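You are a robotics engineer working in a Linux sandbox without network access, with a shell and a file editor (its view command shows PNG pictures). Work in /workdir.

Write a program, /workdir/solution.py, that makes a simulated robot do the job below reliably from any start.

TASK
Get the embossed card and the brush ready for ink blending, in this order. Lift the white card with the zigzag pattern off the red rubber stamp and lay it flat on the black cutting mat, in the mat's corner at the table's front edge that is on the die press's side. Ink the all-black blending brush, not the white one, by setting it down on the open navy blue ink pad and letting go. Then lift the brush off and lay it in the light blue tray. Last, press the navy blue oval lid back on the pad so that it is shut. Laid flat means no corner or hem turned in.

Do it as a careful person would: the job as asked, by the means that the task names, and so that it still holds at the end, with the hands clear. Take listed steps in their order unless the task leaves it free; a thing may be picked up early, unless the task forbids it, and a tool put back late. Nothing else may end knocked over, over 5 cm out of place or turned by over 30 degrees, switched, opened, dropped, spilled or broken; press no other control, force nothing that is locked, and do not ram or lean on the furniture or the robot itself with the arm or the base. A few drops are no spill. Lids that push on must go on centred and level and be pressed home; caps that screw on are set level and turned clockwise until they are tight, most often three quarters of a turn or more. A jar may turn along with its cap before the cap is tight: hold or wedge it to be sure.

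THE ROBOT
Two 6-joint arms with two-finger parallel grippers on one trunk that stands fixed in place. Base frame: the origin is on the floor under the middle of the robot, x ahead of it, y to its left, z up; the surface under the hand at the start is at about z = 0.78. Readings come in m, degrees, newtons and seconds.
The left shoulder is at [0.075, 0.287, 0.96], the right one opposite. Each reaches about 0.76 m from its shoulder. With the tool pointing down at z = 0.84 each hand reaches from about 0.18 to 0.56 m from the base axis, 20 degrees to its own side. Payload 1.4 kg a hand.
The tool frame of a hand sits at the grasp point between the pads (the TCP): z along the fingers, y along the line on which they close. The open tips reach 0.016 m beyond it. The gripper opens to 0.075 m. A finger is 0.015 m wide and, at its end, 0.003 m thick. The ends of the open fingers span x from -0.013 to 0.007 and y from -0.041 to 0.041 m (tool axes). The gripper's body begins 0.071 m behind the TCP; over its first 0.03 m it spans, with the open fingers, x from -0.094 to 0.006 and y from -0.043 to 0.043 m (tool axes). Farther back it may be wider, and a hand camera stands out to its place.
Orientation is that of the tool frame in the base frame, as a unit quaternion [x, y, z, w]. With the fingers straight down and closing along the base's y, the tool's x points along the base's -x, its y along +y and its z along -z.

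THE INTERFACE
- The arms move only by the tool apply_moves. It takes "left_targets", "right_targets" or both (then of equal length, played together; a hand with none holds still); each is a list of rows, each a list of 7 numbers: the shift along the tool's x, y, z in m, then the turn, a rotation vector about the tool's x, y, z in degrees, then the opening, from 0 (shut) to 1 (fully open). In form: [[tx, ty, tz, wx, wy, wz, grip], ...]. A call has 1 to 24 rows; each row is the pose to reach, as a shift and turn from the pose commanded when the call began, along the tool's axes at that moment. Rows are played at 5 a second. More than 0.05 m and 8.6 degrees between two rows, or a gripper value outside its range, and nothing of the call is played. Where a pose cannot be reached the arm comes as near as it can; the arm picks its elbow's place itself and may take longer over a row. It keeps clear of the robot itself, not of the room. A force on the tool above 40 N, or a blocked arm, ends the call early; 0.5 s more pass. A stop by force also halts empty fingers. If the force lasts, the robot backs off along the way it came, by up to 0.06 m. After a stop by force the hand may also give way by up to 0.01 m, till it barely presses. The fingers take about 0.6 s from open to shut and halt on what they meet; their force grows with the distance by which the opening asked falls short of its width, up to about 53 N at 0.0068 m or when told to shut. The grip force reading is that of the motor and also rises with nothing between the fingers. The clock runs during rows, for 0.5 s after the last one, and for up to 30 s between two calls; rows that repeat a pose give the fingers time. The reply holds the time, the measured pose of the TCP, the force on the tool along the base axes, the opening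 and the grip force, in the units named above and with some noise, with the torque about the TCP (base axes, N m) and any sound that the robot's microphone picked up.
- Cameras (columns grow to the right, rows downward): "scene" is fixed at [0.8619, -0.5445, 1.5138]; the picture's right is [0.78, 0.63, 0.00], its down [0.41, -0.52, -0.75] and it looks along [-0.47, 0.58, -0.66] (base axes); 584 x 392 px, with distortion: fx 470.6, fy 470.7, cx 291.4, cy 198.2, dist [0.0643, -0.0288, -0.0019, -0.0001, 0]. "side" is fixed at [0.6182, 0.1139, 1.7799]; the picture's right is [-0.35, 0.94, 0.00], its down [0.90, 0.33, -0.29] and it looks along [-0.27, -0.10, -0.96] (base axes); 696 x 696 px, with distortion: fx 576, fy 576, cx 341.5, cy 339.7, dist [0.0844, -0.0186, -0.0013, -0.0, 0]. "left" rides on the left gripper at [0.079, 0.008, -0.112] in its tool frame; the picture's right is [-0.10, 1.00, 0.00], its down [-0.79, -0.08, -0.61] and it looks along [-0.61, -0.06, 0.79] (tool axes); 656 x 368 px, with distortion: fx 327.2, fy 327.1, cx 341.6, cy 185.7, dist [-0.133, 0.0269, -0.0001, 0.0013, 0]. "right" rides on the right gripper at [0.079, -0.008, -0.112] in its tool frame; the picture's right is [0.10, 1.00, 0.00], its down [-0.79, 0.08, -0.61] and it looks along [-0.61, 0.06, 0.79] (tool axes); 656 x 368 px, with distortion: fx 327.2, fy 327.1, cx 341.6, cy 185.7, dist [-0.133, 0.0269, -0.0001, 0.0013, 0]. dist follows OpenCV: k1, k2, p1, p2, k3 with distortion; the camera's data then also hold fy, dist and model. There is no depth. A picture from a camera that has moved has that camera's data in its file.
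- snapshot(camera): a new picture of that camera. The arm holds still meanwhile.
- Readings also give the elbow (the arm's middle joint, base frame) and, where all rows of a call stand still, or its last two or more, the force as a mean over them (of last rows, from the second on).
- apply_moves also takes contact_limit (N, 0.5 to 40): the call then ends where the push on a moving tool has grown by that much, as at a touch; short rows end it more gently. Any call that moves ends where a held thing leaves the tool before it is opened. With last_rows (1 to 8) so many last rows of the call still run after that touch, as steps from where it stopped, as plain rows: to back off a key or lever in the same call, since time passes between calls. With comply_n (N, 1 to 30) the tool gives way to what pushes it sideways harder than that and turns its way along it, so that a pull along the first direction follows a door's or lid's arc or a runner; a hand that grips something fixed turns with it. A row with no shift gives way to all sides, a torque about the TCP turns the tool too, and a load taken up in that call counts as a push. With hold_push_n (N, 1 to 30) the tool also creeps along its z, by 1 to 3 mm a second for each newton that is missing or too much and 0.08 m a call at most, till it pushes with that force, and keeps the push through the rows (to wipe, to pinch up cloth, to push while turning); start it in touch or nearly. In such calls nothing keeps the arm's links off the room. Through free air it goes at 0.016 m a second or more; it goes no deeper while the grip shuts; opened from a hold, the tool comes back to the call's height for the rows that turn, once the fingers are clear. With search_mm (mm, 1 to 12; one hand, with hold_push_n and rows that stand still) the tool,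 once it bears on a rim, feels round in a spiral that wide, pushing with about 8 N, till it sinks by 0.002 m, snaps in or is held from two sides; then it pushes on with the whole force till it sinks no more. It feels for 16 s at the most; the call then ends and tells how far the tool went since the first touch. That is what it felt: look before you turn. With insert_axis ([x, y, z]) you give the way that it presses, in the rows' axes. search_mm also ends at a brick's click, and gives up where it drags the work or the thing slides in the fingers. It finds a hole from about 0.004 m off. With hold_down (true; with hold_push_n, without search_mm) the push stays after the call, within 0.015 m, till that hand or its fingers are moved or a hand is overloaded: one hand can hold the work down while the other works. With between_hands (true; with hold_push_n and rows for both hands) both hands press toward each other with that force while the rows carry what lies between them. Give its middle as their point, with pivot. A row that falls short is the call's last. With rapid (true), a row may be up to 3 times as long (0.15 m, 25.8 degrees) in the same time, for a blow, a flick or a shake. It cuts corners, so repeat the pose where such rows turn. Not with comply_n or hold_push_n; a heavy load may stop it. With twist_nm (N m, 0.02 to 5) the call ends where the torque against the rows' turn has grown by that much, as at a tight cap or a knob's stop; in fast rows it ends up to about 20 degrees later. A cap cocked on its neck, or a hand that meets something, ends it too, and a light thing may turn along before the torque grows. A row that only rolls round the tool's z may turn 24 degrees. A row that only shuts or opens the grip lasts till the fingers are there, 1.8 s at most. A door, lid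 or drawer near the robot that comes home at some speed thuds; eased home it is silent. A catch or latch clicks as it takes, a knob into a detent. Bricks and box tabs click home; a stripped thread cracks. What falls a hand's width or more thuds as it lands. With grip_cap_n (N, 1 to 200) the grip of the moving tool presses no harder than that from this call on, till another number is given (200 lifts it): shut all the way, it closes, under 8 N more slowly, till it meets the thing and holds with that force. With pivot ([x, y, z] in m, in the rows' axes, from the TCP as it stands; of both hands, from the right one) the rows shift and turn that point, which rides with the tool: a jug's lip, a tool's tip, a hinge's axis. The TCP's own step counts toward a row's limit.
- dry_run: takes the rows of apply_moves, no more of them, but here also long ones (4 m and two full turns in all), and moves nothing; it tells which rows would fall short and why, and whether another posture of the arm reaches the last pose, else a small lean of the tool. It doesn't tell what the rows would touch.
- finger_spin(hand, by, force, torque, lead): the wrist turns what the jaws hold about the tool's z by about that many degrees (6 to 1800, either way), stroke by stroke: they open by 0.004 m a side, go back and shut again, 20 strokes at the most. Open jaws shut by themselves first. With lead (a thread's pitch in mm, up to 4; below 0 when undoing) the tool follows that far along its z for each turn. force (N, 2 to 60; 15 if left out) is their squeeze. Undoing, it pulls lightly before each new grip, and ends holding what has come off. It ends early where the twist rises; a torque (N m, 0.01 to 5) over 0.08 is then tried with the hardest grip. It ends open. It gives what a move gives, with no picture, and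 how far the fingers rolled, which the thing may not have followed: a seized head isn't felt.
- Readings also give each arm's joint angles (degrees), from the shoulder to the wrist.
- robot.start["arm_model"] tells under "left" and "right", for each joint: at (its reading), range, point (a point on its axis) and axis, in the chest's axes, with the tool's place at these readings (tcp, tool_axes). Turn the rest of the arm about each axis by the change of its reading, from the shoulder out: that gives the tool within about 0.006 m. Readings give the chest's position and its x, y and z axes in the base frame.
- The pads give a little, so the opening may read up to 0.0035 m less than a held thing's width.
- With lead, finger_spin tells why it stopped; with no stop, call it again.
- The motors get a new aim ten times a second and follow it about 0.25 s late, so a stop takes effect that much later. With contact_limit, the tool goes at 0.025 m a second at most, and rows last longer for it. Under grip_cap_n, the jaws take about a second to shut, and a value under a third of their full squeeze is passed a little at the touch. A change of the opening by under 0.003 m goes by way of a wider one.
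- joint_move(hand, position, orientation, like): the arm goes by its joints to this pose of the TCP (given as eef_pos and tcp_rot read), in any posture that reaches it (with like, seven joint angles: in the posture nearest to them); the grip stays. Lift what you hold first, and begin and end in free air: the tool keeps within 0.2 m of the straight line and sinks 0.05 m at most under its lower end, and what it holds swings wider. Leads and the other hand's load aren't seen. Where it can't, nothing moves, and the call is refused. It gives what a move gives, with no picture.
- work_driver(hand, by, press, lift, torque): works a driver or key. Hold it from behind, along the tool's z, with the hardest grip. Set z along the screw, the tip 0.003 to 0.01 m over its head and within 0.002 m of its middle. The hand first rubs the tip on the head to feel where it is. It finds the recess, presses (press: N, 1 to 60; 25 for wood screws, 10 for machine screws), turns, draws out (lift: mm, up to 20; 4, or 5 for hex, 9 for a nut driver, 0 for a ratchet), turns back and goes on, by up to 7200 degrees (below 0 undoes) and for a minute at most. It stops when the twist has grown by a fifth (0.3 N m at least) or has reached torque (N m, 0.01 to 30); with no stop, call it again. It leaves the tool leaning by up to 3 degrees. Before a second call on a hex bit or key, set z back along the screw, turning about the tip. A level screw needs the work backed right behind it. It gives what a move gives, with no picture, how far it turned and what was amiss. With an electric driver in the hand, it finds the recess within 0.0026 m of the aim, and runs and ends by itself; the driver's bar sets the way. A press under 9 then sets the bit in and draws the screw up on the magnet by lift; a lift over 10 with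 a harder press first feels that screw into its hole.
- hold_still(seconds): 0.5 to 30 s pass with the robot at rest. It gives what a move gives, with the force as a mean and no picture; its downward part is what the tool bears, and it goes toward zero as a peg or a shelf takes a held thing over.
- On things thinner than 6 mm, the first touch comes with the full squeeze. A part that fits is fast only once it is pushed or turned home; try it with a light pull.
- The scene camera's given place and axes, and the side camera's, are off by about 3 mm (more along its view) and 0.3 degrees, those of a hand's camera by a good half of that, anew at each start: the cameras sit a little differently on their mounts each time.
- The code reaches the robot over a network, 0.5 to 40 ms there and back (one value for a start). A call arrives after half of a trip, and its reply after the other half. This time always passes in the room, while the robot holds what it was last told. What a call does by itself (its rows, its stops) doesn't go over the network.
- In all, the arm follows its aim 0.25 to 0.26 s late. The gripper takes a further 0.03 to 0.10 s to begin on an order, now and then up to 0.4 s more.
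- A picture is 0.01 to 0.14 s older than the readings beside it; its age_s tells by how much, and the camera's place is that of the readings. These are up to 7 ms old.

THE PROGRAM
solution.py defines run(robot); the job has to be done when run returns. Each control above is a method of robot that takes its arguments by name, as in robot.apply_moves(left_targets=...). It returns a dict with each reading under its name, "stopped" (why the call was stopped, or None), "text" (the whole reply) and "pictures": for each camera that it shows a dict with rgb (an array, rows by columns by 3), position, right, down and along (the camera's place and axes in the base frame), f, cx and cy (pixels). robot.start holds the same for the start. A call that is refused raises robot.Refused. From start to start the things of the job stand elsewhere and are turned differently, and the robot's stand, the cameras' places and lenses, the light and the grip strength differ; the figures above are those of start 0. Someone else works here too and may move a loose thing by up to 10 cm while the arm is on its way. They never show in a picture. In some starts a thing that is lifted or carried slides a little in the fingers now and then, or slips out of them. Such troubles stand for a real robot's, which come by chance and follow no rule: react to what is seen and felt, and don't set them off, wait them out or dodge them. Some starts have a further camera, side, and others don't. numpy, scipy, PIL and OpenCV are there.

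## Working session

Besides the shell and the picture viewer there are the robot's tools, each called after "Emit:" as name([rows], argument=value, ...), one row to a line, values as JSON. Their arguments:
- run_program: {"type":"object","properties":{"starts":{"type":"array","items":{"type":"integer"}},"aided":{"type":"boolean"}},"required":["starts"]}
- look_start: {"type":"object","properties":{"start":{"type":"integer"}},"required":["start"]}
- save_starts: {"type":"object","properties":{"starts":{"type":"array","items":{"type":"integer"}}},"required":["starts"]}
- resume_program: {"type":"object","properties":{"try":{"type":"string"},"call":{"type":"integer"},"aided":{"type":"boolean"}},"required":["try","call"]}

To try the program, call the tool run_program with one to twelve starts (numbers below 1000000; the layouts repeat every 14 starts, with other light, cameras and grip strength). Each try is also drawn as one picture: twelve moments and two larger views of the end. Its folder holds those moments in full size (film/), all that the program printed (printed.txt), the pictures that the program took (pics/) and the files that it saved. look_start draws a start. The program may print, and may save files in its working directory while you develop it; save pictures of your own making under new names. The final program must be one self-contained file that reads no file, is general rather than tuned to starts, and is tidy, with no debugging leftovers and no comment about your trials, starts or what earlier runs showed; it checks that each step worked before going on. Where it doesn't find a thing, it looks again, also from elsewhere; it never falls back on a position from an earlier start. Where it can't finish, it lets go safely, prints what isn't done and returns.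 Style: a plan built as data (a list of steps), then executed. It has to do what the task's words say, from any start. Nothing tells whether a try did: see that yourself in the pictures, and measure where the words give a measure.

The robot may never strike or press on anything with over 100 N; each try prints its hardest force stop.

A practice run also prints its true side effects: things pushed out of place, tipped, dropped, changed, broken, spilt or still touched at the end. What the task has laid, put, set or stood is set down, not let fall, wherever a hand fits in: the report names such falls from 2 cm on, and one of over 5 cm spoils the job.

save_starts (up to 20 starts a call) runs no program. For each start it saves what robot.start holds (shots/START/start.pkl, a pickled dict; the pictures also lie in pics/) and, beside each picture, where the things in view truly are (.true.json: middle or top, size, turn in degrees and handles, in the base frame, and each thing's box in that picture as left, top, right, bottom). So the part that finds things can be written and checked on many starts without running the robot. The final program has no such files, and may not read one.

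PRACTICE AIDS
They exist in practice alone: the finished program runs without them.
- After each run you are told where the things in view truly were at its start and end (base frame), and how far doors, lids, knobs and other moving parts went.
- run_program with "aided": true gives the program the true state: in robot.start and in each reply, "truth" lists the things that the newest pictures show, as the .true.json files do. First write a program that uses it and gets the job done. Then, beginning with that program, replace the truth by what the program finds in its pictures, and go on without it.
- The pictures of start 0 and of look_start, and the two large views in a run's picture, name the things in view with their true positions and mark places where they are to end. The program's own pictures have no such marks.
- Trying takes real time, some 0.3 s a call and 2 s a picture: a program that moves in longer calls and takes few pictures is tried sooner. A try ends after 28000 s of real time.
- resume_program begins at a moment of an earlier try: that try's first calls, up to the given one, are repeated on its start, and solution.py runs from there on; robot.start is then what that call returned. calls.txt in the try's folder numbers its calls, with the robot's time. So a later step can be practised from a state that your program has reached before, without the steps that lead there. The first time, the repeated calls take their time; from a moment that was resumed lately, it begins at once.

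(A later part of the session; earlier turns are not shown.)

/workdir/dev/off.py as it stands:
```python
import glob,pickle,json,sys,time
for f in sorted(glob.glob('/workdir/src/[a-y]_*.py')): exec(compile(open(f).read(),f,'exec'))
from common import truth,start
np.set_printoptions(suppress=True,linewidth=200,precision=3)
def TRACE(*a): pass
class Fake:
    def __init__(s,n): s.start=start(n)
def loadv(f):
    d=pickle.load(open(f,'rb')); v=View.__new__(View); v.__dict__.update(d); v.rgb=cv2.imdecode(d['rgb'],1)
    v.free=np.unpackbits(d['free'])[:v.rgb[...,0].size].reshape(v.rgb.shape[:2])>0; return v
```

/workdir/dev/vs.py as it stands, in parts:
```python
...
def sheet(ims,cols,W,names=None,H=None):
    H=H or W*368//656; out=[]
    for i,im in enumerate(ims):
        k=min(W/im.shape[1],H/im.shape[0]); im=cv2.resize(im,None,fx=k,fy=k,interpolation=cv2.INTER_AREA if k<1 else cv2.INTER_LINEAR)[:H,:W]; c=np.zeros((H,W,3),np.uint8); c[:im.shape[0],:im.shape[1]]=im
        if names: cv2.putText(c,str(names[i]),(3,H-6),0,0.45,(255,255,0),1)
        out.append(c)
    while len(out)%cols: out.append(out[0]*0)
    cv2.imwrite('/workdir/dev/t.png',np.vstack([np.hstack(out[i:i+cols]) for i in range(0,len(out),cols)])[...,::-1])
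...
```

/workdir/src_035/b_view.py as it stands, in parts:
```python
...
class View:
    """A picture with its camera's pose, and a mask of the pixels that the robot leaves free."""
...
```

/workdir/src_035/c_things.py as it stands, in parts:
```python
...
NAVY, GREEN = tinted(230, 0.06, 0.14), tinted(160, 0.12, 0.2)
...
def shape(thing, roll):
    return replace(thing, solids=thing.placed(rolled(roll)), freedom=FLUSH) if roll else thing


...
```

Emit:
run_program(starts=[100,101,102,103,104,105,106,107,108,109,110,111])

```text
start 100: the program ran to its end; ended at 314 s after 231 calls; force stops 0; side effects: none; picture: runs/036_start100/film.png
truly, at the start (base frame, m): zigzag card middle [0.742, 0.169, 0.789], its own corners [[0.654, 0.169, 0.789], [0.72, 0.084, 0.788], [0.831, 0.17, 0.789], [0.764, 0.255, 0.789]], 100% lying open; near left corner of the cutting mat top [0.555, 0.205, 0.782], turned -90.0 degrees; blending brush middle [0.294, 0.164, 0.792], turned -35.0 degrees; ink pad middle [0.386, 0.015, 0.787], turned -161.0 degrees; powder tray top [0.272, -0.265, 0.783], turned -99.0 degrees; ink pad lid middle [0.26, 0.0, 0.786], turned -90.0 degrees; heat tool switch middle [0.517, -0.078, 0.838], slid to 0.0 (shut 0.0, open 0.01); powder tray middle [0.272, -0.265, 0.791], turned -99.0 degrees; heat tool middle [0.546, -0.022, 0.808], turned 62.0 degrees; heat tool stand middle [0.543, -0.029, 0.793], turned to -0.0 degrees (shut 0.0, open 80.0); clear press plate middle [0.485, 0.418, 0.781], turned -88.0 degrees
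truly, at the end (base frame, m): zigzag card middle [0.557, 0.213, 0.783], its own corners [[0.505, 0.141, 0.783], [0.613, 0.145, 0.783], [0.608, 0.285, 0.783], [0.5, 0.281, 0.783]], 100% lying open; near left corner of the cutting mat top [0.556, 0.205, 0.782], turned -90.0 degrees; blending brush middle [0.267, -0.262, 0.796], turned 108.0 degrees; ink pad middle [0.385, 0.015, 0.787], turned -161.0 degrees; powder tray top [0.272, -0.265, 0.783], turned -99.0 degrees; powder tray middle [0.272, -0.265, 0.791], turned -99.0 degrees; clear press plate middle [0.485, 0.418, 0.781], turned -88.0 degrees; heatproof tile middle [0.508, -0.405, 0.783], turned -90.0 degrees; heat tool cord middle [0.496, -0.591, 0.785]; card offcut middle [0.54, 0.548, 0.78], its own corners [[0.491, 0.548, 0.78], [0.497, 0.525, 0.78], [0.589, 0.548, 0.78], [0.583, 0.571, 0.78]], 100% lying open
truly, parts that move: heat tool switch slides from 0 (shut) to 10 (open) mm: 0 at the start, 0 to 0 on the way, 0 at the end; heat tool stand turns from 0 (shut) to 80 (open) degrees: -0 at the start, -0 to -0 on the way, -0 at the end; press bed slides from 0 (shut) to 270 (open) mm: 0 at the start, 0 to 0 on the way, 0 at the end
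All done.

start 101: the program ran to its end; ended at 292 s after 228 calls; force stops 0; side effects: none; picture: runs/036_start101/film.png
truly, at the start (base frame, m): zigzag card middle [0.742, 0.069, 0.789], its own corners [[0.654, 0.069, 0.789], [0.72, -0.016, 0.788], [0.831, 0.07, 0.789], [0.764, 0.155, 0.789]], 100% lying open; near left corner of the cutting mat top [0.555, 0.105, 0.782], turned -90.0 degrees; blending brush middle [0.289, 0.082, 0.792], turned 49.0 degrees; ink pad middle [0.385, -0.067, 0.787], turned -98.0 degrees; powder tray top [0.29, -0.309, 0.783], turned 79.0 degrees; ink pad lid middle [0.26, -0.1, 0.786], turned -90.0 degrees; heat tool switch middle [0.517, -0.178, 0.838], slid to 0.0 (shut 0.0, open 0.01); powder tray middle [0.29, -0.309, 0.791], turned 79.0 degrees; heat tool middle [0.546, -0.122, 0.808], turned 62.0 degrees; heat tool stand middle [0.543, -0.129, 0.793], turned to -0.0 degrees (shut 0.0, open 80.0); clear press plate middle [0.485, 0.318, 0.781], turned -88.0 degrees; opal powder jar middle [0.675, -0.218, 0.799], turned -152.0 degrees; card offcut middle [0.54, 0.448, 0.78], its own corners [[0.491, 0.448, 0.78], [0.497, 0.425, 0.78], [0.589, 0.448, 0.78], [0.583, 0.471, 0.78]], 100% lying open; graph paper middle [0.702, -0.128, 0.783], its own corners [[0.63, 0.024, 0.783], [0.574, -0.237, 0.783], [0.774, -0.28, 0.783], [0.83, -0.019, 0.783]], 100% lying open
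truly, at the end (base frame, m): zigzag card middle [0.558, 0.112, 0.783], its own corners [[0.505, 0.041, 0.783], [0.613, 0.043, 0.783], [0.611, 0.183, 0.783], [0.503, 0.181, 0.783]], 100% lying open; near left corner of the cutting mat top [0.556, 0.105, 0.782], turned -90.0 degrees; blending brush middle [0.293, -0.308, 0.796], turned 104.0 degrees; ink pad middle [0.385, -0.068, 0.787], turned -98.0 degrees; powder tray top [0.29, -0.309, 0.783], turned 79.0 degrees; powder tray middle [0.29, -0.309, 0.791], turned 79.0 degrees; heatproof tile middle [0.508, -0.505, 0.783], turned -90.0 degrees; clear press plate middle [0.485, 0.318, 0.781], turned -88.0 degrees; card offcut middle [0.54, 0.448, 0.78], its own corners [[0.491, 0.448, 0.78], [0.497, 0.425, 0.78], [0.589, 0.448, 0.78], [0.583, 0.471, 0.78]], 100% lying open; heat tool cord middle [0.495, -0.691, 0.785]
truly, parts that move: heat tool switch slides from 0 (shut) to 10 (open) mm: 0 at the start, 0 to 0 on the way, 0 at the end; heat tool stand turns from 0 (shut) to 80 (open) degrees: -0 at the start, -0 to -0 on the way, -0 at the end; press bed slides from 0 (shut) to 270 (open) mm: 0 at the start, 0 to 0 on the way, 0 at the end; die press crank turns from 0 (shut) to 1432 (open) degrees: 0 at the start, 0 to 0 on the way, 0 at the end
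All done.

start 102: the program ran to its end; ended at 287 s after 206 calls; force stops 0; side effects: none; picture: runs/036_start102/film.png
truly, at the start (base frame, m): zigzag card middle [0.742, 0.069, 0.789], its own corners [[0.654, 0.069, 0.789], [0.72, -0.016, 0.788], [0.831, 0.07, 0.789], [0.764, 0.155, 0.789]], 100% lying open; near left corner of the cutting mat top [0.555, 0.105, 0.782], turned -90.0 degrees; blending brush middle [0.377, 0.118, 0.792], turned -15.0 degrees; ink pad middle [0.379, -0.069, 0.787], turned -16.0 degrees; powder tray top [0.302, -0.375, 0.783], turned 159.0 degrees; ink pad lid middle [0.26, -0.1, 0.786], turned -90.0 degrees; heat tool switch middle [0.517, -0.178, 0.838], slid to 0.0 (shut 0.0, open 0.01); powder tray middle [0.302, -0.375, 0.791], turned 159.0 degrees; heat tool middle [0.546, -0.122, 0.808], turned 62.0 degrees; heat tool stand middle [0.543, -0.129, 0.793], turned to -0.0 degrees (shut 0.0, open 80.0); clear press plate middle [0.485, 0.318, 0.781], turned -88.0 degrees; opal powder jar middle [0.675, -0.218, 0.799], turned -152.0 degrees
truly, at the end (base frame, m): zigzag card middle [0.558, 0.111, 0.783], its own corners [[0.503, 0.042, 0.783], [0.611, 0.041, 0.783], [0.612, 0.181, 0.783], [0.504, 0.182, 0.783]], 100% lying open; near left corner of the cutting mat top [0.556, 0.105, 0.782], turned -90.0 degrees; blending brush middle [0.299, -0.375, 0.796], turned -176.0 degrees; ink pad middle [0.378, -0.068, 0.787], turned -16.0 degrees; powder tray top [0.302, -0.375, 0.783], turned 159.0 degrees; powder tray middle [0.302, -0.375, 0.791], turned 159.0 degrees; heatproof tile middle [0.508, -0.505, 0.783], turned -90.0 degrees; clear press plate middle [0.485, 0.318, 0.781], turned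 -88.0 degrees; card offcut middle [0.54, 0.448, 0.78], its own corners [[0.491, 0.448, 0.78], [0.497, 0.425, 0.78], [0.589, 0.448, 0.78], [0.583, 0.471, 0.78]], 100% lying open; heat tool cord middle [0.495, -0.691, 0.785]
truly, parts that move: heat tool switch slides from 0 (shut) to 10 (open) mm: 0 at the start, 0 to 0 on the way, 0 at the end; heat tool stand turns from 0 (shut) to 80 (open) degrees: -0 at the start, -0 to -0 on the way, -0 at the end; die press crank turns from 0 (shut) to 1432 (open) degrees: 0 at the start, 0 to 0 on the way, 0 at the end; press bed slides from 0 (shut) to 270 (open) mm: 0 at the start, 0 to 0 on the way, 0 at the end
All done.

start 103: the program ran to its end; ended at 266 s after 200 calls; force stops 0; side effects: none; picture: runs/036_start103/film.png
truly, at the start (base frame, m): zigzag card middle [0.742, 0.069, 0.789], its own corners [[0.654, 0.069, 0.789], [0.72, -0.016, 0.788], [0.831, 0.07, 0.789], [0.764, 0.155, 0.789]], 100% lying open; near left corner of the cutting mat top [0.555, 0.105, 0.782], turned -90.0 degrees; blending brush middle [0.317, 0.049, 0.792], turned -33.0 degrees; ink pad middle [0.384, -0.169, 0.787], turned -117.0 degrees; powder tray top [0.294, -0.399, 0.783], turned -52.0 degrees; ink pad lid middle [0.26, -0.1, 0.786], turned -90.0 degrees; heat tool switch middle [0.517, -0.178, 0.838], slid to 0.0 (shut 0.0, open 0.01); heat tool middle [0.546, -0.122, 0.808], turned 62.0 degrees; heat tool stand middle [0.543, -0.129, 0.793], turned to -0.0 degrees (shut 0.0, open 80.0); clear press plate middle [0.485, 0.318, 0.781], turned -88.0 degrees; powder tray middle [0.294, -0.399, 0.791], turned -52.0 degrees; opal powder jar middle [0.675, -0.218, 0.799], turned -152.0 degrees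; card offcut middle [0.54, 0.448, 0.78], its own corners [[0.491, 0.448, 0.78], [0.497, 0.425, 0.78], [0.589, 0.448, 0.78], [0.583, 0.471, 0.78]], 100% lying open
truly, at the end (base frame, m): zigzag card middle [0.56, 0.109, 0.783], its own corners [[0.506, 0.038, 0.783], [0.614, 0.039, 0.783], [0.613, 0.179, 0.783], [0.505, 0.178, 0.783]], 100% lying open; near left corner of the cutting mat top [0.555, 0.105, 0.782], turned -90.0 degrees; blending brush middle [0.292, -0.397, 0.796], turned 155.0 degrees; ink pad middle [0.384, -0.168, 0.787], turned -117.0 degrees; powder tray top [0.294, -0.399, 0.783], turned -52.0 degrees; powder tray middle [0.294, -0.399, 0.791], turned -52.0 degrees; heatproof tile middle [0.508, -0.505, 0.783], turned -90.0 degrees; clear press plate middle [0.485, 0.318, 0.781], turned -88.0 degrees; ink pad lid middle [0.384, -0.168, 0.792], turned -117.0 degrees; card offcut middle [0.54, 0.448, 0.78], its own corners [[0.491, 0.448, 0.78], [0.497, 0.425, 0.78], [0.589, 0.448, 0.78], [0.583, 0.471, 0.78]], 100% lying open; heat tool cord middle [0.495, -0.691, 0.785]
truly, parts that move: heat tool switch slides from 0 (shut) to 10 (open) mm: 0 at the start, 0 to 0 on the way, 0 at the end; heat tool stand turns from 0 (shut) to 80 (open) degrees: -0 at the start, -0 to -0 on the way, -0 at the end; die press crank turns from 0 (shut) to 1432 (open) degrees: 0 at the start, 0 to 0 on the way, 0 at the end; press bed slides from 0 (shut) to 270 (open) mm: 0 at the start, 0 to 0 on the way, 0 at the end
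All done.

start 104: the program ran to its end; ended at 328 s after 237 calls; force stops 0; side effects: none; picture: runs/036_start104/film.png
truly, at the start (base frame, m): zigzag card middle [0.742, 0.069, 0.789], its own corners [[0.654, 0.069, 0.789], [0.72, -0.016, 0.788], [0.831, 0.07, 0.789], [0.764, 0.155, 0.789]], 100% lying open; near left corner of the cutting mat top [0.555, 0.105, 0.782], turned -90.0 degrees; blending brush middle [0.256, 0.149, 0.792], turned 39.0 degrees; ink pad middle [0.37, -0.126, 0.787], turned -96.0 degrees; powder tray top [0.298, -0.382, 0.783], turned 11.0 degrees; ink pad lid middle [0.26, -0.1, 0.786], turned -90.0 degrees; heat tool switch middle [0.517, -0.178, 0.838], slid to 0.0 (shut 0.0, open 0.01); powder tray middle [0.298, -0.382, 0.791], turned 11.0 degrees; clear press plate middle [0.485, 0.318, 0.781], turned -88.0 degrees; heat tool middle [0.546, -0.122, 0.808], turned 62.0 degrees; heat tool stand middle [0.543, -0.129, 0.793], turned to -0.0 degrees (shut 0.0, open 80.0)
truly, at the end (base frame, m): zigzag card middle [0.56, 0.108, 0.783], its own corners [[0.508, 0.036, 0.783], [0.616, 0.039, 0.783], [0.612, 0.179, 0.783], [0.504, 0.176, 0.783]], 100% lying open; near left corner of the cutting mat top [0.555, 0.105, 0.782], turned -90.0 degrees; blending brush middle [0.298, -0.381, 0.796], turned -142.0 degrees; ink pad middle [0.369, -0.127, 0.787], turned -95.0 degrees; powder tray top [0.298, -0.382, 0.783], turned 11.0 degrees; powder tray middle [0.298, -0.382, 0.791], turned 11.0 degrees; heatproof tile middle [0.508, -0.505, 0.783], turned -90.0 degrees; clear press plate middle [0.485, 0.318, 0.781], turned -88.0 degrees; card offcut middle [0.54, 0.448, 0.78], its own corners [[0.491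, 0.448, 0.78], [0.497, 0.425, 0.78], [0.589, 0.448, 0.78], [0.583, 0.471, 0.78]], 100% lying open; ink pad lid middle [0.369, -0.127, 0.792], turned -95.0 degrees; heat tool cord middle [0.495, -0.691, 0.785]
truly, parts that move: heat tool switch slides from 0 (shut) to 10 (open) mm: 0 at the start, 0 to 0 on the way, 0 at the end; heat tool stand turns from 0 (shut) to 80 (open) degrees: -0 at the start, -0 to -0 on the way, -0 at the end; press bed slides from 0 (shut) to 270 (open) mm: 0 at the start, 0 to 0 on the way, 0 at the end; die press crank turns from 0 (shut) to 1432 (open) degrees: 0 at the start, 0 to 0 on the way, 0 at the end
Trying to set the black brush down on the ink pad: the black brush is not under the hand
All done.

start 105: the program ran to its end; ended at 294 s after 213 calls; force stops 0; side effects: none; picture: runs/036_start105/film.png
truly, at the start (base frame, m): zigzag card middle [0.742, 0.069, 0.789], its own corners [[0.654, 0.069, 0.789], [0.72, -0.016, 0.788], [0.831, 0.07, 0.789], [0.764, 0.155, 0.789]], 100% lying open; near left corner of the cutting mat top [0.555, 0.105, 0.782], turned -90.0 degrees; blending brush middle [0.337, 0.12, 0.792], turned 169.0 degrees; ink pad middle [0.381, -0.006, 0.787], turned -3.0 degrees; powder tray top [0.301, -0.413, 0.783], turned -23.0 degrees; ink pad lid middle [0.26, -0.1, 0.786], turned -90.0 degrees; heat tool switch middle [0.517, -0.178, 0.838], slid to 0.0 (shut 0.0, open 0.01); clear press plate middle [0.485, 0.318, 0.781], turned -88.0 degrees; heat tool middle [0.546, -0.122, 0.808], turned 62.0 degrees; powder tray middle [0.301, -0.413, 0.791], turned -23.0 degrees; heat tool stand middle [0.543, -0.129, 0.793], turned to -0.0 degrees (shut 0.0, open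 80.0); card offcut middle [0.54, 0.448, 0.78], its own corners [[0.491, 0.448, 0.78], [0.497, 0.425, 0.78], [0.589, 0.448, 0.78], [0.583, 0.471, 0.78]], 100% lying open
truly, at the end (base frame, m): zigzag card middle [0.557, 0.112, 0.783], its own corners [[0.502, 0.042, 0.783], [0.61, 0.042, 0.783], [0.611, 0.182, 0.783], [0.503, 0.182, 0.783]], 100% lying open; near left corner of the cutting mat top [0.555, 0.105, 0.782], turned -90.0 degrees; blending brush middle [0.303, -0.413, 0.796], turned 4.0 degrees; ink pad middle [0.38, -0.006, 0.787], turned -3.0 degrees; powder tray top [0.301, -0.413, 0.783], turned -23.0 degrees; powder tray middle [0.301, -0.413, 0.791], turned -23.0 degrees; heatproof tile middle [0.508, -0.505, 0.783], turned -90.0 degrees; clear press plate middle [0.485, 0.318, 0.781], turned -88.0 degrees; card offcut middle [0.54, 0.448, 0.78], its own corners [[0.491, 0.448, 0.78], [0.497, 0.425, 0.78], [0.589, 0.448, 0.78], [0.583, 0.471, 0.78]], 100% lying open; heat tool cord middle [0.495, -0.691, 0.785]
truly, parts that move: heat tool switch slides from 0 (shut) to 10 (open) mm: 0 at the start, 0 to 0 on the way, 0 at the end; heat tool stand turns from 0 (shut) to 80 (open) degrees: -0 at the start, -0 to -0 on the way, -0 at the end; die press crank turns from 0 (shut) to 1432 (open) degrees: 0 at the start, 0 to 0 on the way, 0 at the end; press bed slides from 0 (shut) to 270 (open) mm: 0 at the start, 0 to 0 on the way, 0 at the end
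All done.

start 106: the program ran to its end; ended at 259 s after 196 calls; force stops 0; side effects: none; picture: runs/036_start106/film.png
truly, at the start (base frame, m): zigzag card middle [0.792, 0.319, 0.789], its own corners [[0.704, 0.319, 0.789], [0.77, 0.234, 0.788], [0.881, 0.32, 0.789], [0.814, 0.405, 0.789]], 100% lying open; near left corner of the cutting mat top [0.605, 0.355, 0.782], turned -90.0 degrees; blending brush middle [0.421, 0.429, 0.792], turned -178.0 degrees; ink pad middle [0.457, 0.223, 0.787], turned -87.0 degrees; powder tray top [0.348, -0.106, 0.783], turned 60.0 degrees; ink pad lid middle [0.31, 0.15, 0.786], turned -90.0 degrees; powder tray middle [0.348, -0.106, 0.791], turned 60.0 degrees; heat tool switch middle [0.567, 0.072, 0.838], slid to 0.0 (shut 0.0, open 0.01); heat tool middle [0.596, 0.128, 0.808], turned 62.0 degrees; heat tool stand middle [0.593, 0.121, 0.793], turned to -0.0 degrees (shut 0.0, open 80.0); heatproof tile middle [0.558, -0.255, 0.783], turned -90.0 degrees; clear press plate middle [0.535, 0.568, 0.781], turned -88.0 degrees
truly, at the end (base frame, m): zigzag card middle [0.607, 0.36, 0.783], its own corners [[0.559, 0.286, 0.783], [0.666, 0.294, 0.783], [0.656, 0.434, 0.783], [0.548, 0.425, 0.783]], 100% lying open; near left corner of the cutting mat top [0.606, 0.355, 0.782], turned -90.0 degrees; blending brush middle [0.35, -0.108, 0.796], turned 33.0 degrees; ink pad middle [0.458, 0.224, 0.787], turned -87.0 degrees; powder tray top [0.348, -0.106, 0.783], turned 60.0 degrees; ink pad lid middle [0.458, 0.224, 0.792], turned -88.0 degrees; heat tool cord middle [0.546, -0.441, 0.785]; clear press plate middle [0.535, 0.568, 0.781], turned -88.0 degrees; powder tray middle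 [0.348, -0.106, 0.791], turned 60.0 degrees
truly, parts that move: heat tool switch slides from 0 (shut) to 10 (open) mm: 0 at the start, 0 to 0 on the way, 0 at the end; heat tool stand turns from 0 (shut) to 80 (open) degrees: -0 at the start, -0 to -0 on the way, -0 at the end
All done.

start 107: the program ran to its end; ended at 288 s after 205 calls; force stops 0; side effects: none; picture: runs/036_start107/film.png
truly, at the start (base frame, m): zigzag card middle [0.742, 0.069, 0.789], its own corners [[0.654, 0.069, 0.789], [0.72, -0.016, 0.788], [0.831, 0.07, 0.789], [0.764, 0.155, 0.789]], 100% lying open; near left corner of the cutting mat top [0.555, 0.105, 0.782], turned -90.0 degrees; blending brush middle [0.388, 0.194, 0.792], turned -177.0 degrees; ink pad middle [0.368, -0.088, 0.787], turned -162.0 degrees; powder tray top [0.314, -0.334, 0.783], turned 59.0 degrees; ink pad lid middle [0.26, -0.1, 0.786], turned -90.0 degrees; powder tray middle [0.314, -0.334, 0.791], turned 59.0 degrees; clear press plate middle [0.485, 0.318, 0.781], turned -88.0 degrees; heat tool switch middle [0.517, -0.178, 0.838], slid to 0.0 (shut 0.0, open 0.01); heat tool middle [0.546, -0.122, 0.808], turned 62.0 degrees; heat tool stand middle [0.543, -0.129, 0.793], turned to -0.0 degrees (shut 0.0, open 80.0)
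truly, at the end (base frame, m): zigzag card middle [0.558, 0.108, 0.783], its own corners [[0.504, 0.038, 0.783], [0.612, 0.038, 0.783], [0.612, 0.178, 0.783], [0.504, 0.178, 0.783]], 100% lying open; near left corner of the cutting mat top [0.556, 0.105, 0.782], turned -90.0 degrees; blending brush middle [0.315, -0.332, 0.796], turned 85.0 degrees; ink pad middle [0.368, -0.088, 0.787], turned -162.0 degrees; powder tray top [0.314, -0.334, 0.783], turned 59.0 degrees; powder tray middle [0.314, -0.334, 0.791], turned 59.0 degrees; heatproof tile middle [0.508, -0.505, 0.783], turned -90.0 degrees; clear press plate middle [0.485, 0.318, 0.781], turned -88.0 degrees; card offcut middle [0.54, 0.448, 0.78], its own corners [[0.491, 0.448, 0.78], [0.497, 0.425, 0.78], [0.589, 0.448, 0.78], [0.583, 0.471, 0.78]], 100% lying open; heat tool cord middle [0.495, -0.691, 0.785]
truly, parts that move: heat tool switch slides from 0 (shut) to 10 (open) mm: 0 at the start, 0 to 0 on the way, 0 at the end; heat tool stand turns from 0 (shut) to 80 (open) degrees: -0 at the start, -0 to -0 on the way, -0 at the end; die press crank turns from 0 (shut) to 1432 (open) degrees: 0 at the start, 0 to 0 on the way, 0 at the end; press bed slides from 0 (shut) to 270 (open) mm: 0 at the start, 0 to 0 on the way, 0 at the end
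All done.

start 108: the program ran to its end; ended at 277 s after 218 calls; force stops 0; side effects: none; picture: runs/036_start108/film.png
truly, at the start (base frame, m): zigzag card middle [0.547, 0.574, 0.789], its own corners [[0.484, 0.511, 0.789], [0.592, 0.498, 0.788], [0.609, 0.637, 0.789], [0.501, 0.65, 0.789]], 100% lying open; near left corner of the cutting mat top [0.389, 0.467, 0.782], turned -45.0 degrees; blending brush middle [0.279, 0.375, 0.792], turned -63.0 degrees; ink pad middle [0.382, 0.252, 0.787], turned -50.0 degrees; powder tray top [0.507, -0.076, 0.783], turned 71.0 degrees; powder tray middle [0.507, -0.076, 0.791], turned 71.0 degrees; clear press plate middle [0.189, 0.568, 0.781], turned -43.0 degrees; heat tool middle [0.543, 0.3, 0.808], turned 107.0 degrees; ink pad lid middle [0.325, 0.113, 0.786], turned -45.0 degrees; heat tool stand middle [0.546, 0.293, 0.793], turned to -0.0 degrees (shut 0.0, open 80.0); heat tool switch middle [0.562, 0.24, 0.838], slid to 0.0 (shut 0.0, open 0.01); die storage board middle [0.325, 0.696, 0.781], turned -47.0 degrees; lattice cover die middle [0.327, 0.697, 0.782], turned -49.0 degrees; rubber background stamp middle [0.499, 0.6, 0.785], turned -38.0 degrees; card offcut middle [0.136, 0.699, 0.78], its own corners [[0.101, 0.664, 0.78], [0.122, 0.652, 0.78], [0.171, 0.733, 0.78], [0.15, 0.746, 0.78]], 100% lying open; cutting mat middle [0.642, 0.427, 0.781], turned -45.0 degrees
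truly, at the end (base frame, m): zigzag card middle [0.385, 0.473, 0.783], its own corners [[0.399, 0.386, 0.783], [0.473, 0.465, 0.783], [0.371, 0.56, 0.783], [0.297, 0.481, 0.783]], 100% lying open; near left corner of the cutting mat top [0.391, 0.467, 0.782], turned -45.0 degrees; blending brush middle [0.507, -0.081, 0.796], turned 101.0 degrees; ink pad middle [0.388, 0.251, 0.787], turned -51.0 degrees; powder tray top [0.507, -0.076, 0.783], turned 71.0 degrees; clear press plate middle [0.189, 0.568, 0.781], turned -43.0 degrees; card offcut middle [0.136, 0.699, 0.78], its own corners [[0.101, 0.664, 0.78], [0.122, 0.652, 0.78], [0.171, 0.733, 0.78], [0.15, 0.746, 0.78]], 100% lying open; die storage board middle [0.325, 0.696, 0.781], turned -47.0 degrees; lattice cover die middle [0.327, 0.697, 0.782], turned -49.0 degrees; ink pad lid middle [0.388, 0.251, 0.792], turned -51.0 degrees; rubber background stamp middle [0.501, 0.601, 0.785], turned -39.0 degrees; die press crank middle [0.264, 0.853, 0.915], turned to 0.0 degrees (shut 0.0, open 1432.0); heat tool middle [0.544, 0.3, 0.808], turned 107.0 degrees; heat tool stand middle [0.547, 0.293, 0.793], turned to -0.0 degrees (shut 0.0, open 80.0); press bed middle [0.06, 0.866, 0.825], slid to 0.0 (shut 0.0, open 0.27)
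truly, parts that move: heat tool stand turns from 0 (shut) to 80 (open) degrees: -0 at the start, -0 to -0 on the way, -0 at the end; heat tool switch slides from 0 (shut) to 10 (open) mm: 0 at the start, 0 to 0 on the way, 0 at the end; die press crank turns from 0 (shut) to 1432 (open) degrees: 0 at the start, 0 to 0 on the way, 0 at the end; press bed slides from 0 (shut) to 270 (open) mm: 0 at the start, 0 to 0 on the way, 0 at the end
All done.

start 109: the program ran to its end; ended at 283 s after 206 calls; force stops 0; side effects: none; picture: runs/036_start109/film.png
truly, at the start (base frame, m): zigzag card middle [0.742, 0.069, 0.789], its own corners [[0.654, 0.069, 0.789], [0.72, -0.016, 0.788], [0.831, 0.07, 0.789], [0.764, 0.155, 0.789]], 100% lying open; near left corner of the cutting mat top [0.555, 0.105, 0.782], turned -90.0 degrees; blending brush middle [0.343, 0.177, 0.792], turned -162.0 degrees; ink pad middle [0.377, -0.055, 0.787], turned 120.0 degrees; powder tray top [0.346, -0.294, 0.783], turned -175.0 degrees; ink pad lid middle [0.26, -0.1, 0.786], turned -90.0 degrees; powder tray middle [0.346, -0.294, 0.791], turned -175.0 degrees; clear press plate middle [0.485, 0.318, 0.781], turned -88.0 degrees; heat tool switch middle [0.517, -0.178, 0.838], slid to 0.0 (shut 0.0, open 0.01); heat tool middle [0.546, -0.122, 0.808], turned 62.0 degrees; heat tool stand middle [0.543, -0.129, 0.793], turned to -0.0 degrees (shut 0.0, open 80.0); card offcut middle [0.54, 0.448, 0.78], its own corners [[0.491, 0.448, 0.78], [0.497, 0.425, 0.78], [0.589, 0.448, 0.78], [0.583, 0.471, 0.78]], 100% lying open
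truly, at the end (base frame, m): zigzag card middle [0.559, 0.109, 0.783], its own corners [[0.505, 0.039, 0.784], [0.613, 0.04, 0.784], [0.612, 0.18, 0.783], [0.504, 0.179, 0.783]], 100% lying open; near left corner of the cutting mat top [0.556, 0.105, 0.782], turned -90.0 degrees; blending brush middle [0.345, -0.295, 0.796], turned -149.0 degrees; ink pad middle [0.377, -0.056, 0.787], turned 120.0 degrees; powder tray top [0.346, -0.294, 0.783], turned -175.0 degrees; powder tray middle [0.346, -0.294, 0.791], turned -175.0 degrees; heatproof tile middle [0.508, -0.505, 0.783], turned -90.0 degrees; clear press plate middle [0.485, 0.318, 0.781], turned -88.0 degrees; card offcut middle [0.54, 0.448, 0.78], its own corners [[0.491, 0.448, 0.78], [0.497, 0.425, 0.78], [0.589, 0.448, 0.78], [0.583, 0.471, 0.78]], 100% lying open; heat tool cord middle [0.496, -0.691, 0.785]
truly, parts that move: heat tool switch slides from 0 (shut) to 10 (open) mm: 0 at the start, 0 to 0 on the way, 0 at the end; heat tool stand turns from 0 (shut) to 80 (open) degrees: -0 at the start, -0 to -0 on the way, -0 at the end; die press crank turns from 0 (shut) to 1432 (open) degrees: 0 at the start, 0 to 0 on the way, 0 at the end; press bed slides from 0 (shut) to 270 (open) mm: 0 at the start, 0 to 0 on the way, 0 at the end
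All done.

start 110: the program ran to its end; ended at 281 s after 204 calls; force stops 0; side effects: none; picture: runs/036_start110/film.png
truly, at the start (base frame, m): zigzag card middle [0.742, 0.119, 0.789], its own corners [[0.654, 0.119, 0.789], [0.72, 0.034, 0.788], [0.831, 0.12, 0.789], [0.764, 0.205, 0.789]], 100% lying open; near left corner of the cutting mat top [0.555, 0.155, 0.782], turned -90.0 degrees; blending brush middle [0.369, 0.222, 0.792], turned -17.0 degrees; ink pad middle [0.355, 0.01, 0.787], turned 79.0 degrees; powder tray top [0.27, -0.241, 0.783], turned -69.0 degrees; ink pad lid middle [0.26, -0.05, 0.786], turned -90.0 degrees; powder tray middle [0.27, -0.241, 0.791], turned -69.0 degrees; heat tool switch middle [0.517, -0.128, 0.838], slid to 0.0 (shut 0.0, open 0.01); clear press plate middle [0.485, 0.368, 0.781], turned -88.0 degrees; heat tool middle [0.546, -0.072, 0.808], turned 62.0 degrees; heat tool stand middle [0.543, -0.079, 0.793], turned to -0.0 degrees (shut 0.0, open 80.0); card offcut middle [0.54, 0.498, 0.78], its own corners [[0.491, 0.498, 0.78], [0.497, 0.475, 0.78], [0.589, 0.498, 0.78], [0.583, 0.521, 0.78]], 100% lying open; die storage board middle [0.672, 0.362, 0.781], turned -92.0 degrees; lattice cover die middle [0.674, 0.362, 0.782], turned -94.0 degrees
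truly, at the end (base frame, m): zigzag card middle [0.56, 0.157, 0.783], its own corners [[0.509, 0.085, 0.783], [0.616, 0.089, 0.783], [0.612, 0.229, 0.783], [0.504, 0.225, 0.783]], 100% lying open; near left corner of the cutting mat top [0.556, 0.155, 0.782], turned -90.0 degrees; blending brush middle [0.268, -0.24, 0.796], turned -95.0 degrees; ink pad middle [0.356, 0.01, 0.787], turned 79.0 degrees; powder tray top [0.27, -0.241, 0.783], turned -69.0 degrees; powder tray middle [0.27, -0.241, 0.791], turned -69.0 degrees; clear press plate middle [0.485, 0.368, 0.781], turned -88.0 degrees; heatproof tile middle [0.508, -0.455, 0.783], turned -90.0 degrees; heat tool cord middle [0.495, -0.641, 0.785]; card offcut middle [0.54, 0.498, 0.78], its own corners [[0.491, 0.498, 0.78], [0.497, 0.475, 0.78], [0.589, 0.498, 0.78], [0.583, 0.521, 0.78]], 100% lying open
truly, parts that move: heat tool switch slides from 0 (shut) to 10 (open) mm: 0 at the start, 0 to 0 on the way, 0 at the end; heat tool stand turns from 0 (shut) to 80 (open) degrees: -0 at the start, -0 to -0 on the way, -0 at the end; die press crank turns from 0 (shut) to 1432 (open) degrees: 0 at the start, 0 to 0 on the way, 0 at the end; press bed slides from 0 (shut) to 270 (open) mm: 0 at the start, 0 to 0 on the way, 0 at the end
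All done.

start 111: the program ran to its end; ended at 290 s after 209 calls; force stops 0; side effects: none; picture: runs/036_start111/film.png
truly, at the start (base frame, m): zigzag card middle [0.742, 0.069, 0.789], its own corners [[0.654, 0.069, 0.789], [0.72, -0.016, 0.788], [0.831, 0.07, 0.789], [0.764, 0.155, 0.789]], 100% lying open; near left corner of the cutting mat top [0.555, 0.105, 0.782], turned -90.0 degrees; blending brush middle [0.332, 0.039, 0.792], turned 176.0 degrees; ink pad middle [0.39, -0.067, 0.787], turned 116.0 degrees; powder tray top [0.289, -0.332, 0.783], turned -130.0 degrees; ink pad lid middle [0.26, -0.1, 0.786], turned -90.0 degrees; heat tool switch middle [0.517, -0.178, 0.838], slid to 0.0 (shut 0.0, open 0.01); powder tray middle [0.289, -0.332, 0.791], turned -130.0 degrees; heat tool middle [0.546, -0.122, 0.808], turned 62.0 degrees; heat tool stand middle [0.543, -0.129, 0.793], turned to -0.0 degrees (shut 0.0, open 80.0); clear press plate middle [0.485, 0.318, 0.781], turned -88.0 degrees; opal powder jar middle [0.675, -0.218, 0.799], turned -152.0 degrees; graph paper middle [0.702, -0.128, 0.783], its own corners [[0.63, 0.024, 0.783], [0.574, -0.237, 0.783], [0.774, -0.28, 0.783], [0.83, -0.019, 0.783]], 100% lying open; cutting mat middle [0.706, -0.102, 0.781], turned -90.0 degrees
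truly, at the end (base frame, m): zigzag card middle [0.556, 0.111, 0.783], its own corners [[0.501, 0.042, 0.783], [0.609, 0.04, 0.783], [0.611, 0.18, 0.783], [0.503, 0.182, 0.783]], 100% lying open; near left corner of the cutting mat top [0.556, 0.105, 0.782], turned -90.0 degrees; blending brush middle [0.286, -0.329, 0.796], turned 77.0 degrees; ink pad middle [0.392, -0.067, 0.787], turned 115.0 degrees; powder tray top [0.289, -0.332, 0.783], turned -130.0 degrees; powder tray middle [0.289, -0.332, 0.791], turned -130.0 degrees; heatproof tile middle [0.508, -0.505, 0.783], turned -90.0 degrees; clear press plate middle [0.485, 0.318, 0.781], turned -88.0 degrees; card offcut middle [0.54, 0.448, 0.78], its own corners [[0.491, 0.448, 0.78], [0.497, 0.425, 0.78], [0.589, 0.448, 0.78], [0.583, 0.471, 0.78]], 100% lying open; heat tool cord middle [0.495, -0.691, 0.785]
truly, parts that move: heat tool switch slides from 0 (shut) to 10 (open) mm: 0 at the start, 0 to 0 on the way, 0 at the end; heat tool stand turns from 0 (shut) to 80 (open) degrees: -0 at the start, -0 to -0 on the way, -0 at the end; die press crank turns from 0 (shut) to 1432 (open) degrees: 0 at the start, 0 to 0 on the way, 0 at the end; press bed slides from 0 (shut) to 270 (open) mm: 0 at the start, 0 to 0 on the way, 0 at the end
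All done.
```

```bash
cd /workdir; cp solution.py dev/final_036.py; ls runs/036_start100 runs/036_start100/pics runs/036_start100/film | tr '\n' ' ' | cut -c1-1500; tail -25 runs/036_start100/calls.txt | tr '\n' ';'
```

```text
runs/036_start100: calls.txt film film.png pics printed.txt solution.py  runs/036_start100/film: 00_0s.png 01_9s.png 02_28s.png 03_51s.png 04_74s.png 05_100s.png 06_122s.png 07_138s.png 08_171s.png 09_212s.png 10_262s.png 11_314s.png  runs/036_start100/pics: 000_left.json 000_left.png 000_right.json 000_right.png 000_scene.json 000_scene.png 000_side.json 000_side.png 004_side.json 004_side.png 005_scene.json 005_scene.png 006_side.json 006_side.png 007_scene.json 007_scene.png 008_side.json 008_side.png 009_scene.json 009_scene.png 010_side.json 010_side.png 011_scene.json 011_scene.png 013_left.json 013_left.png 016_left.json 016_left.png 018_left.json 018_left.png 021_left.json 021_left.png 023_left.json 023_left.png 025_left.json 025_left.png 043_left.json 043_left.png 047_left.json 047_left.png 086_left.json 086_left.png 102_left.json 102_left.png 106_side.json 106_side.png 107_scene.json 107_scene.png 108_side.json 108_side.png 109_scene.json 109_scene.png 110_side.json 110_side.png 111_scene.json 111_scene.png 112_side.json 112_side.png 113_scene.json 113_scene.png 117_left.json 117_left.png 119_left.json 119_left.png 126_left.json 126_left.png 143_left.json 143_left.png 148_left.json 148_left.png 158_left.json 158_left.png 163_right.json 163_right.png 165_right.json 165_right.png 168_right.json 168_right.png 170_right.json 170_right.png 172_right.json 172_right.png 174_right.json 174_right.png 177_right.json 177_right.png 183_right.json 183_right.png 194_right.json 19
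207 282.4 s apply_moves;208 283.3 s apply_moves;209 284.2 s apply_moves;210 284.2 s snapshot;211 285.5 s apply_moves;212 286.4 s apply_moves;213 287.5 s apply_moves;214 288.4 s apply_moves;215 289.3 s apply_moves;216 290.2 s apply_moves;217 291.1 s apply_moves;218 292.0 s apply_moves;219 292.9 s apply_moves;220 293.8 s apply_moves;221 295.3 s apply_moves;222 296.6 s apply_moves;223 298.1 s apply_moves;224 299.8 s apply_moves;225 300.9 s apply_moves;226 301.8 s apply_moves;227 301.8 s snapshot;228 306.6 s apply_moves;229 306.6 s snapshot;230 312.0 s apply_moves;231 313.9 s apply_moves;
```

View /workdir/runs/036_start102/film.png

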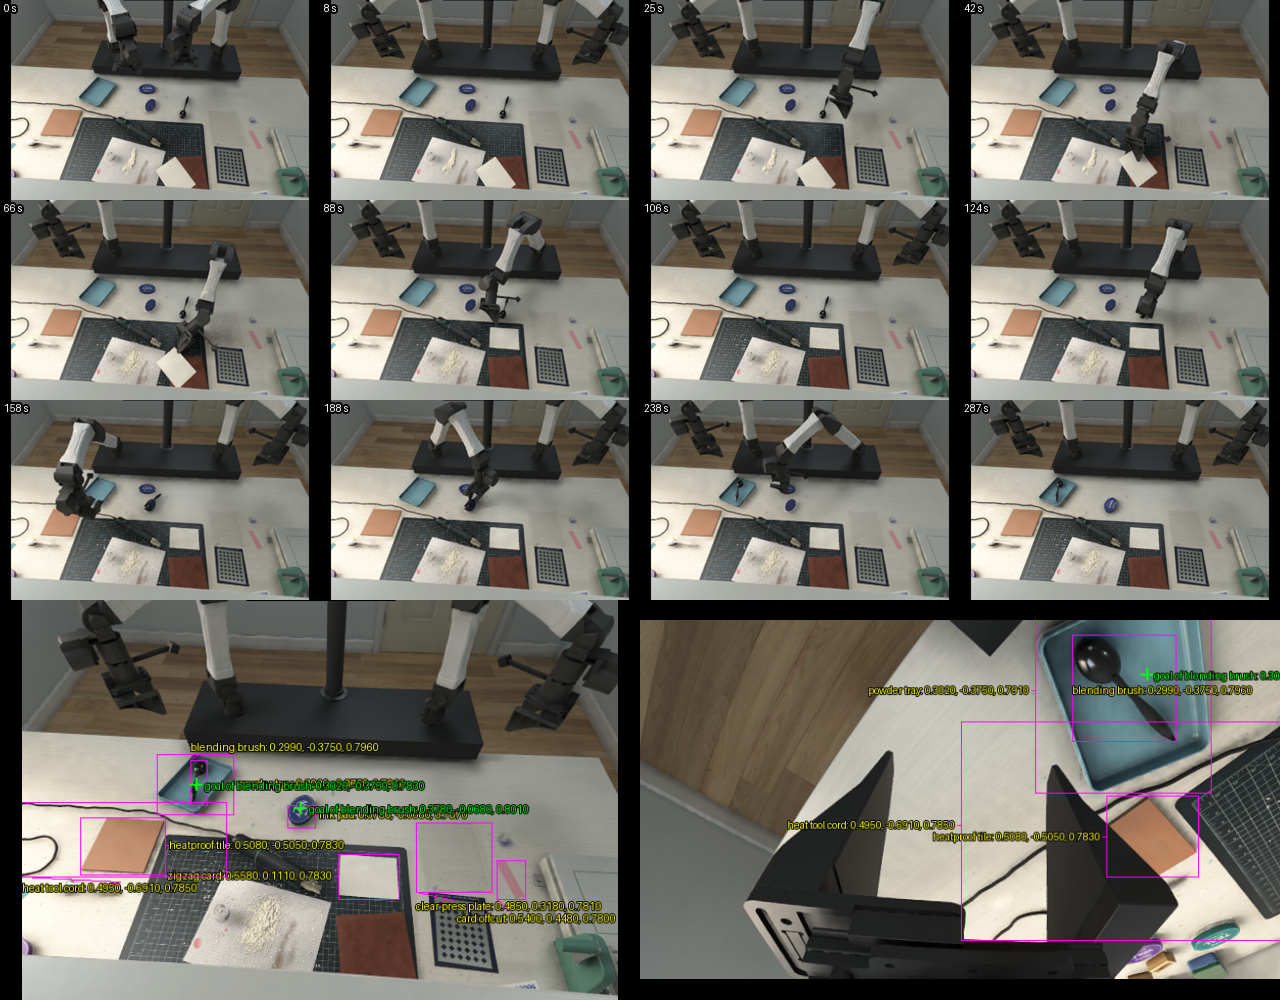

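```bash
cd /workdir/dev; cat > chk.py <<'EOF'
# chk.py RUN : per start, the brush let go on the pad, and the last look at the lid
from vs import *
def pic(f):
    d=json.load(open(f[:-4]+'.json')); d['rgb']=cv2.imread(f)[...,::-1]; return View(d)
def navy(v):
    m=(NAVY(*v.hsv)>0.6).astype(np.uint8); m=cv2.morphologyEx(m,cv2.MORPH_OPEN,np.ones((3,3),np.uint8)); m=cv2.morphologyEx(m,cv2.MORPH_CLOSE,np.ones((15,15),np.uint8))
    n,l,s,c=cv2.connectedComponentsWithStats(m); return [(s[i,4],c[i]) for i in range(1,n) if s[i,4]>1500]
ims=[];names=[]
for d in sorted(glob.glob(f'/workdir/runs/{sys.argv[1]}_start*')):
    fs=[f for f in sorted(glob.glob(d+'/pics/*.png')) if 'left' in f or 'right' in f]
    v=pic(fs[-2]); c=max(navy(v),key=lambda b:b[0])[1].astype(int); x,y=np.clip(c-100,0,[456,168])
    ims.append(v.rgb[y:y+200,x:x+200]); names.append(d.split('start')[1])
sheet(ims,6,260,names,H=260)
EOF
python chk.py 036; cp t.png t1.png; python - <<'EOF'
from vs import *
ims=[];names=[]
for r in ('032_start46','036_start102'):
    fs=sorted(glob.glob(f'/workdir/runs/{r}/film/*.png'))
    for f in [fs[i] for i in (0,2,3,4,5,11)]:
        im=cv2.imread(f)[...,::-1]; h,w=im.shape[:2]; ims.append(im[int(h*.58):,int(w*.2):int(w*.7)]); names.append(r[:3]+' '+os.path.basename(f)[3:-4])
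sheet(ims,6,260,names,H=150)
EOF
```

```text
(no output)
```

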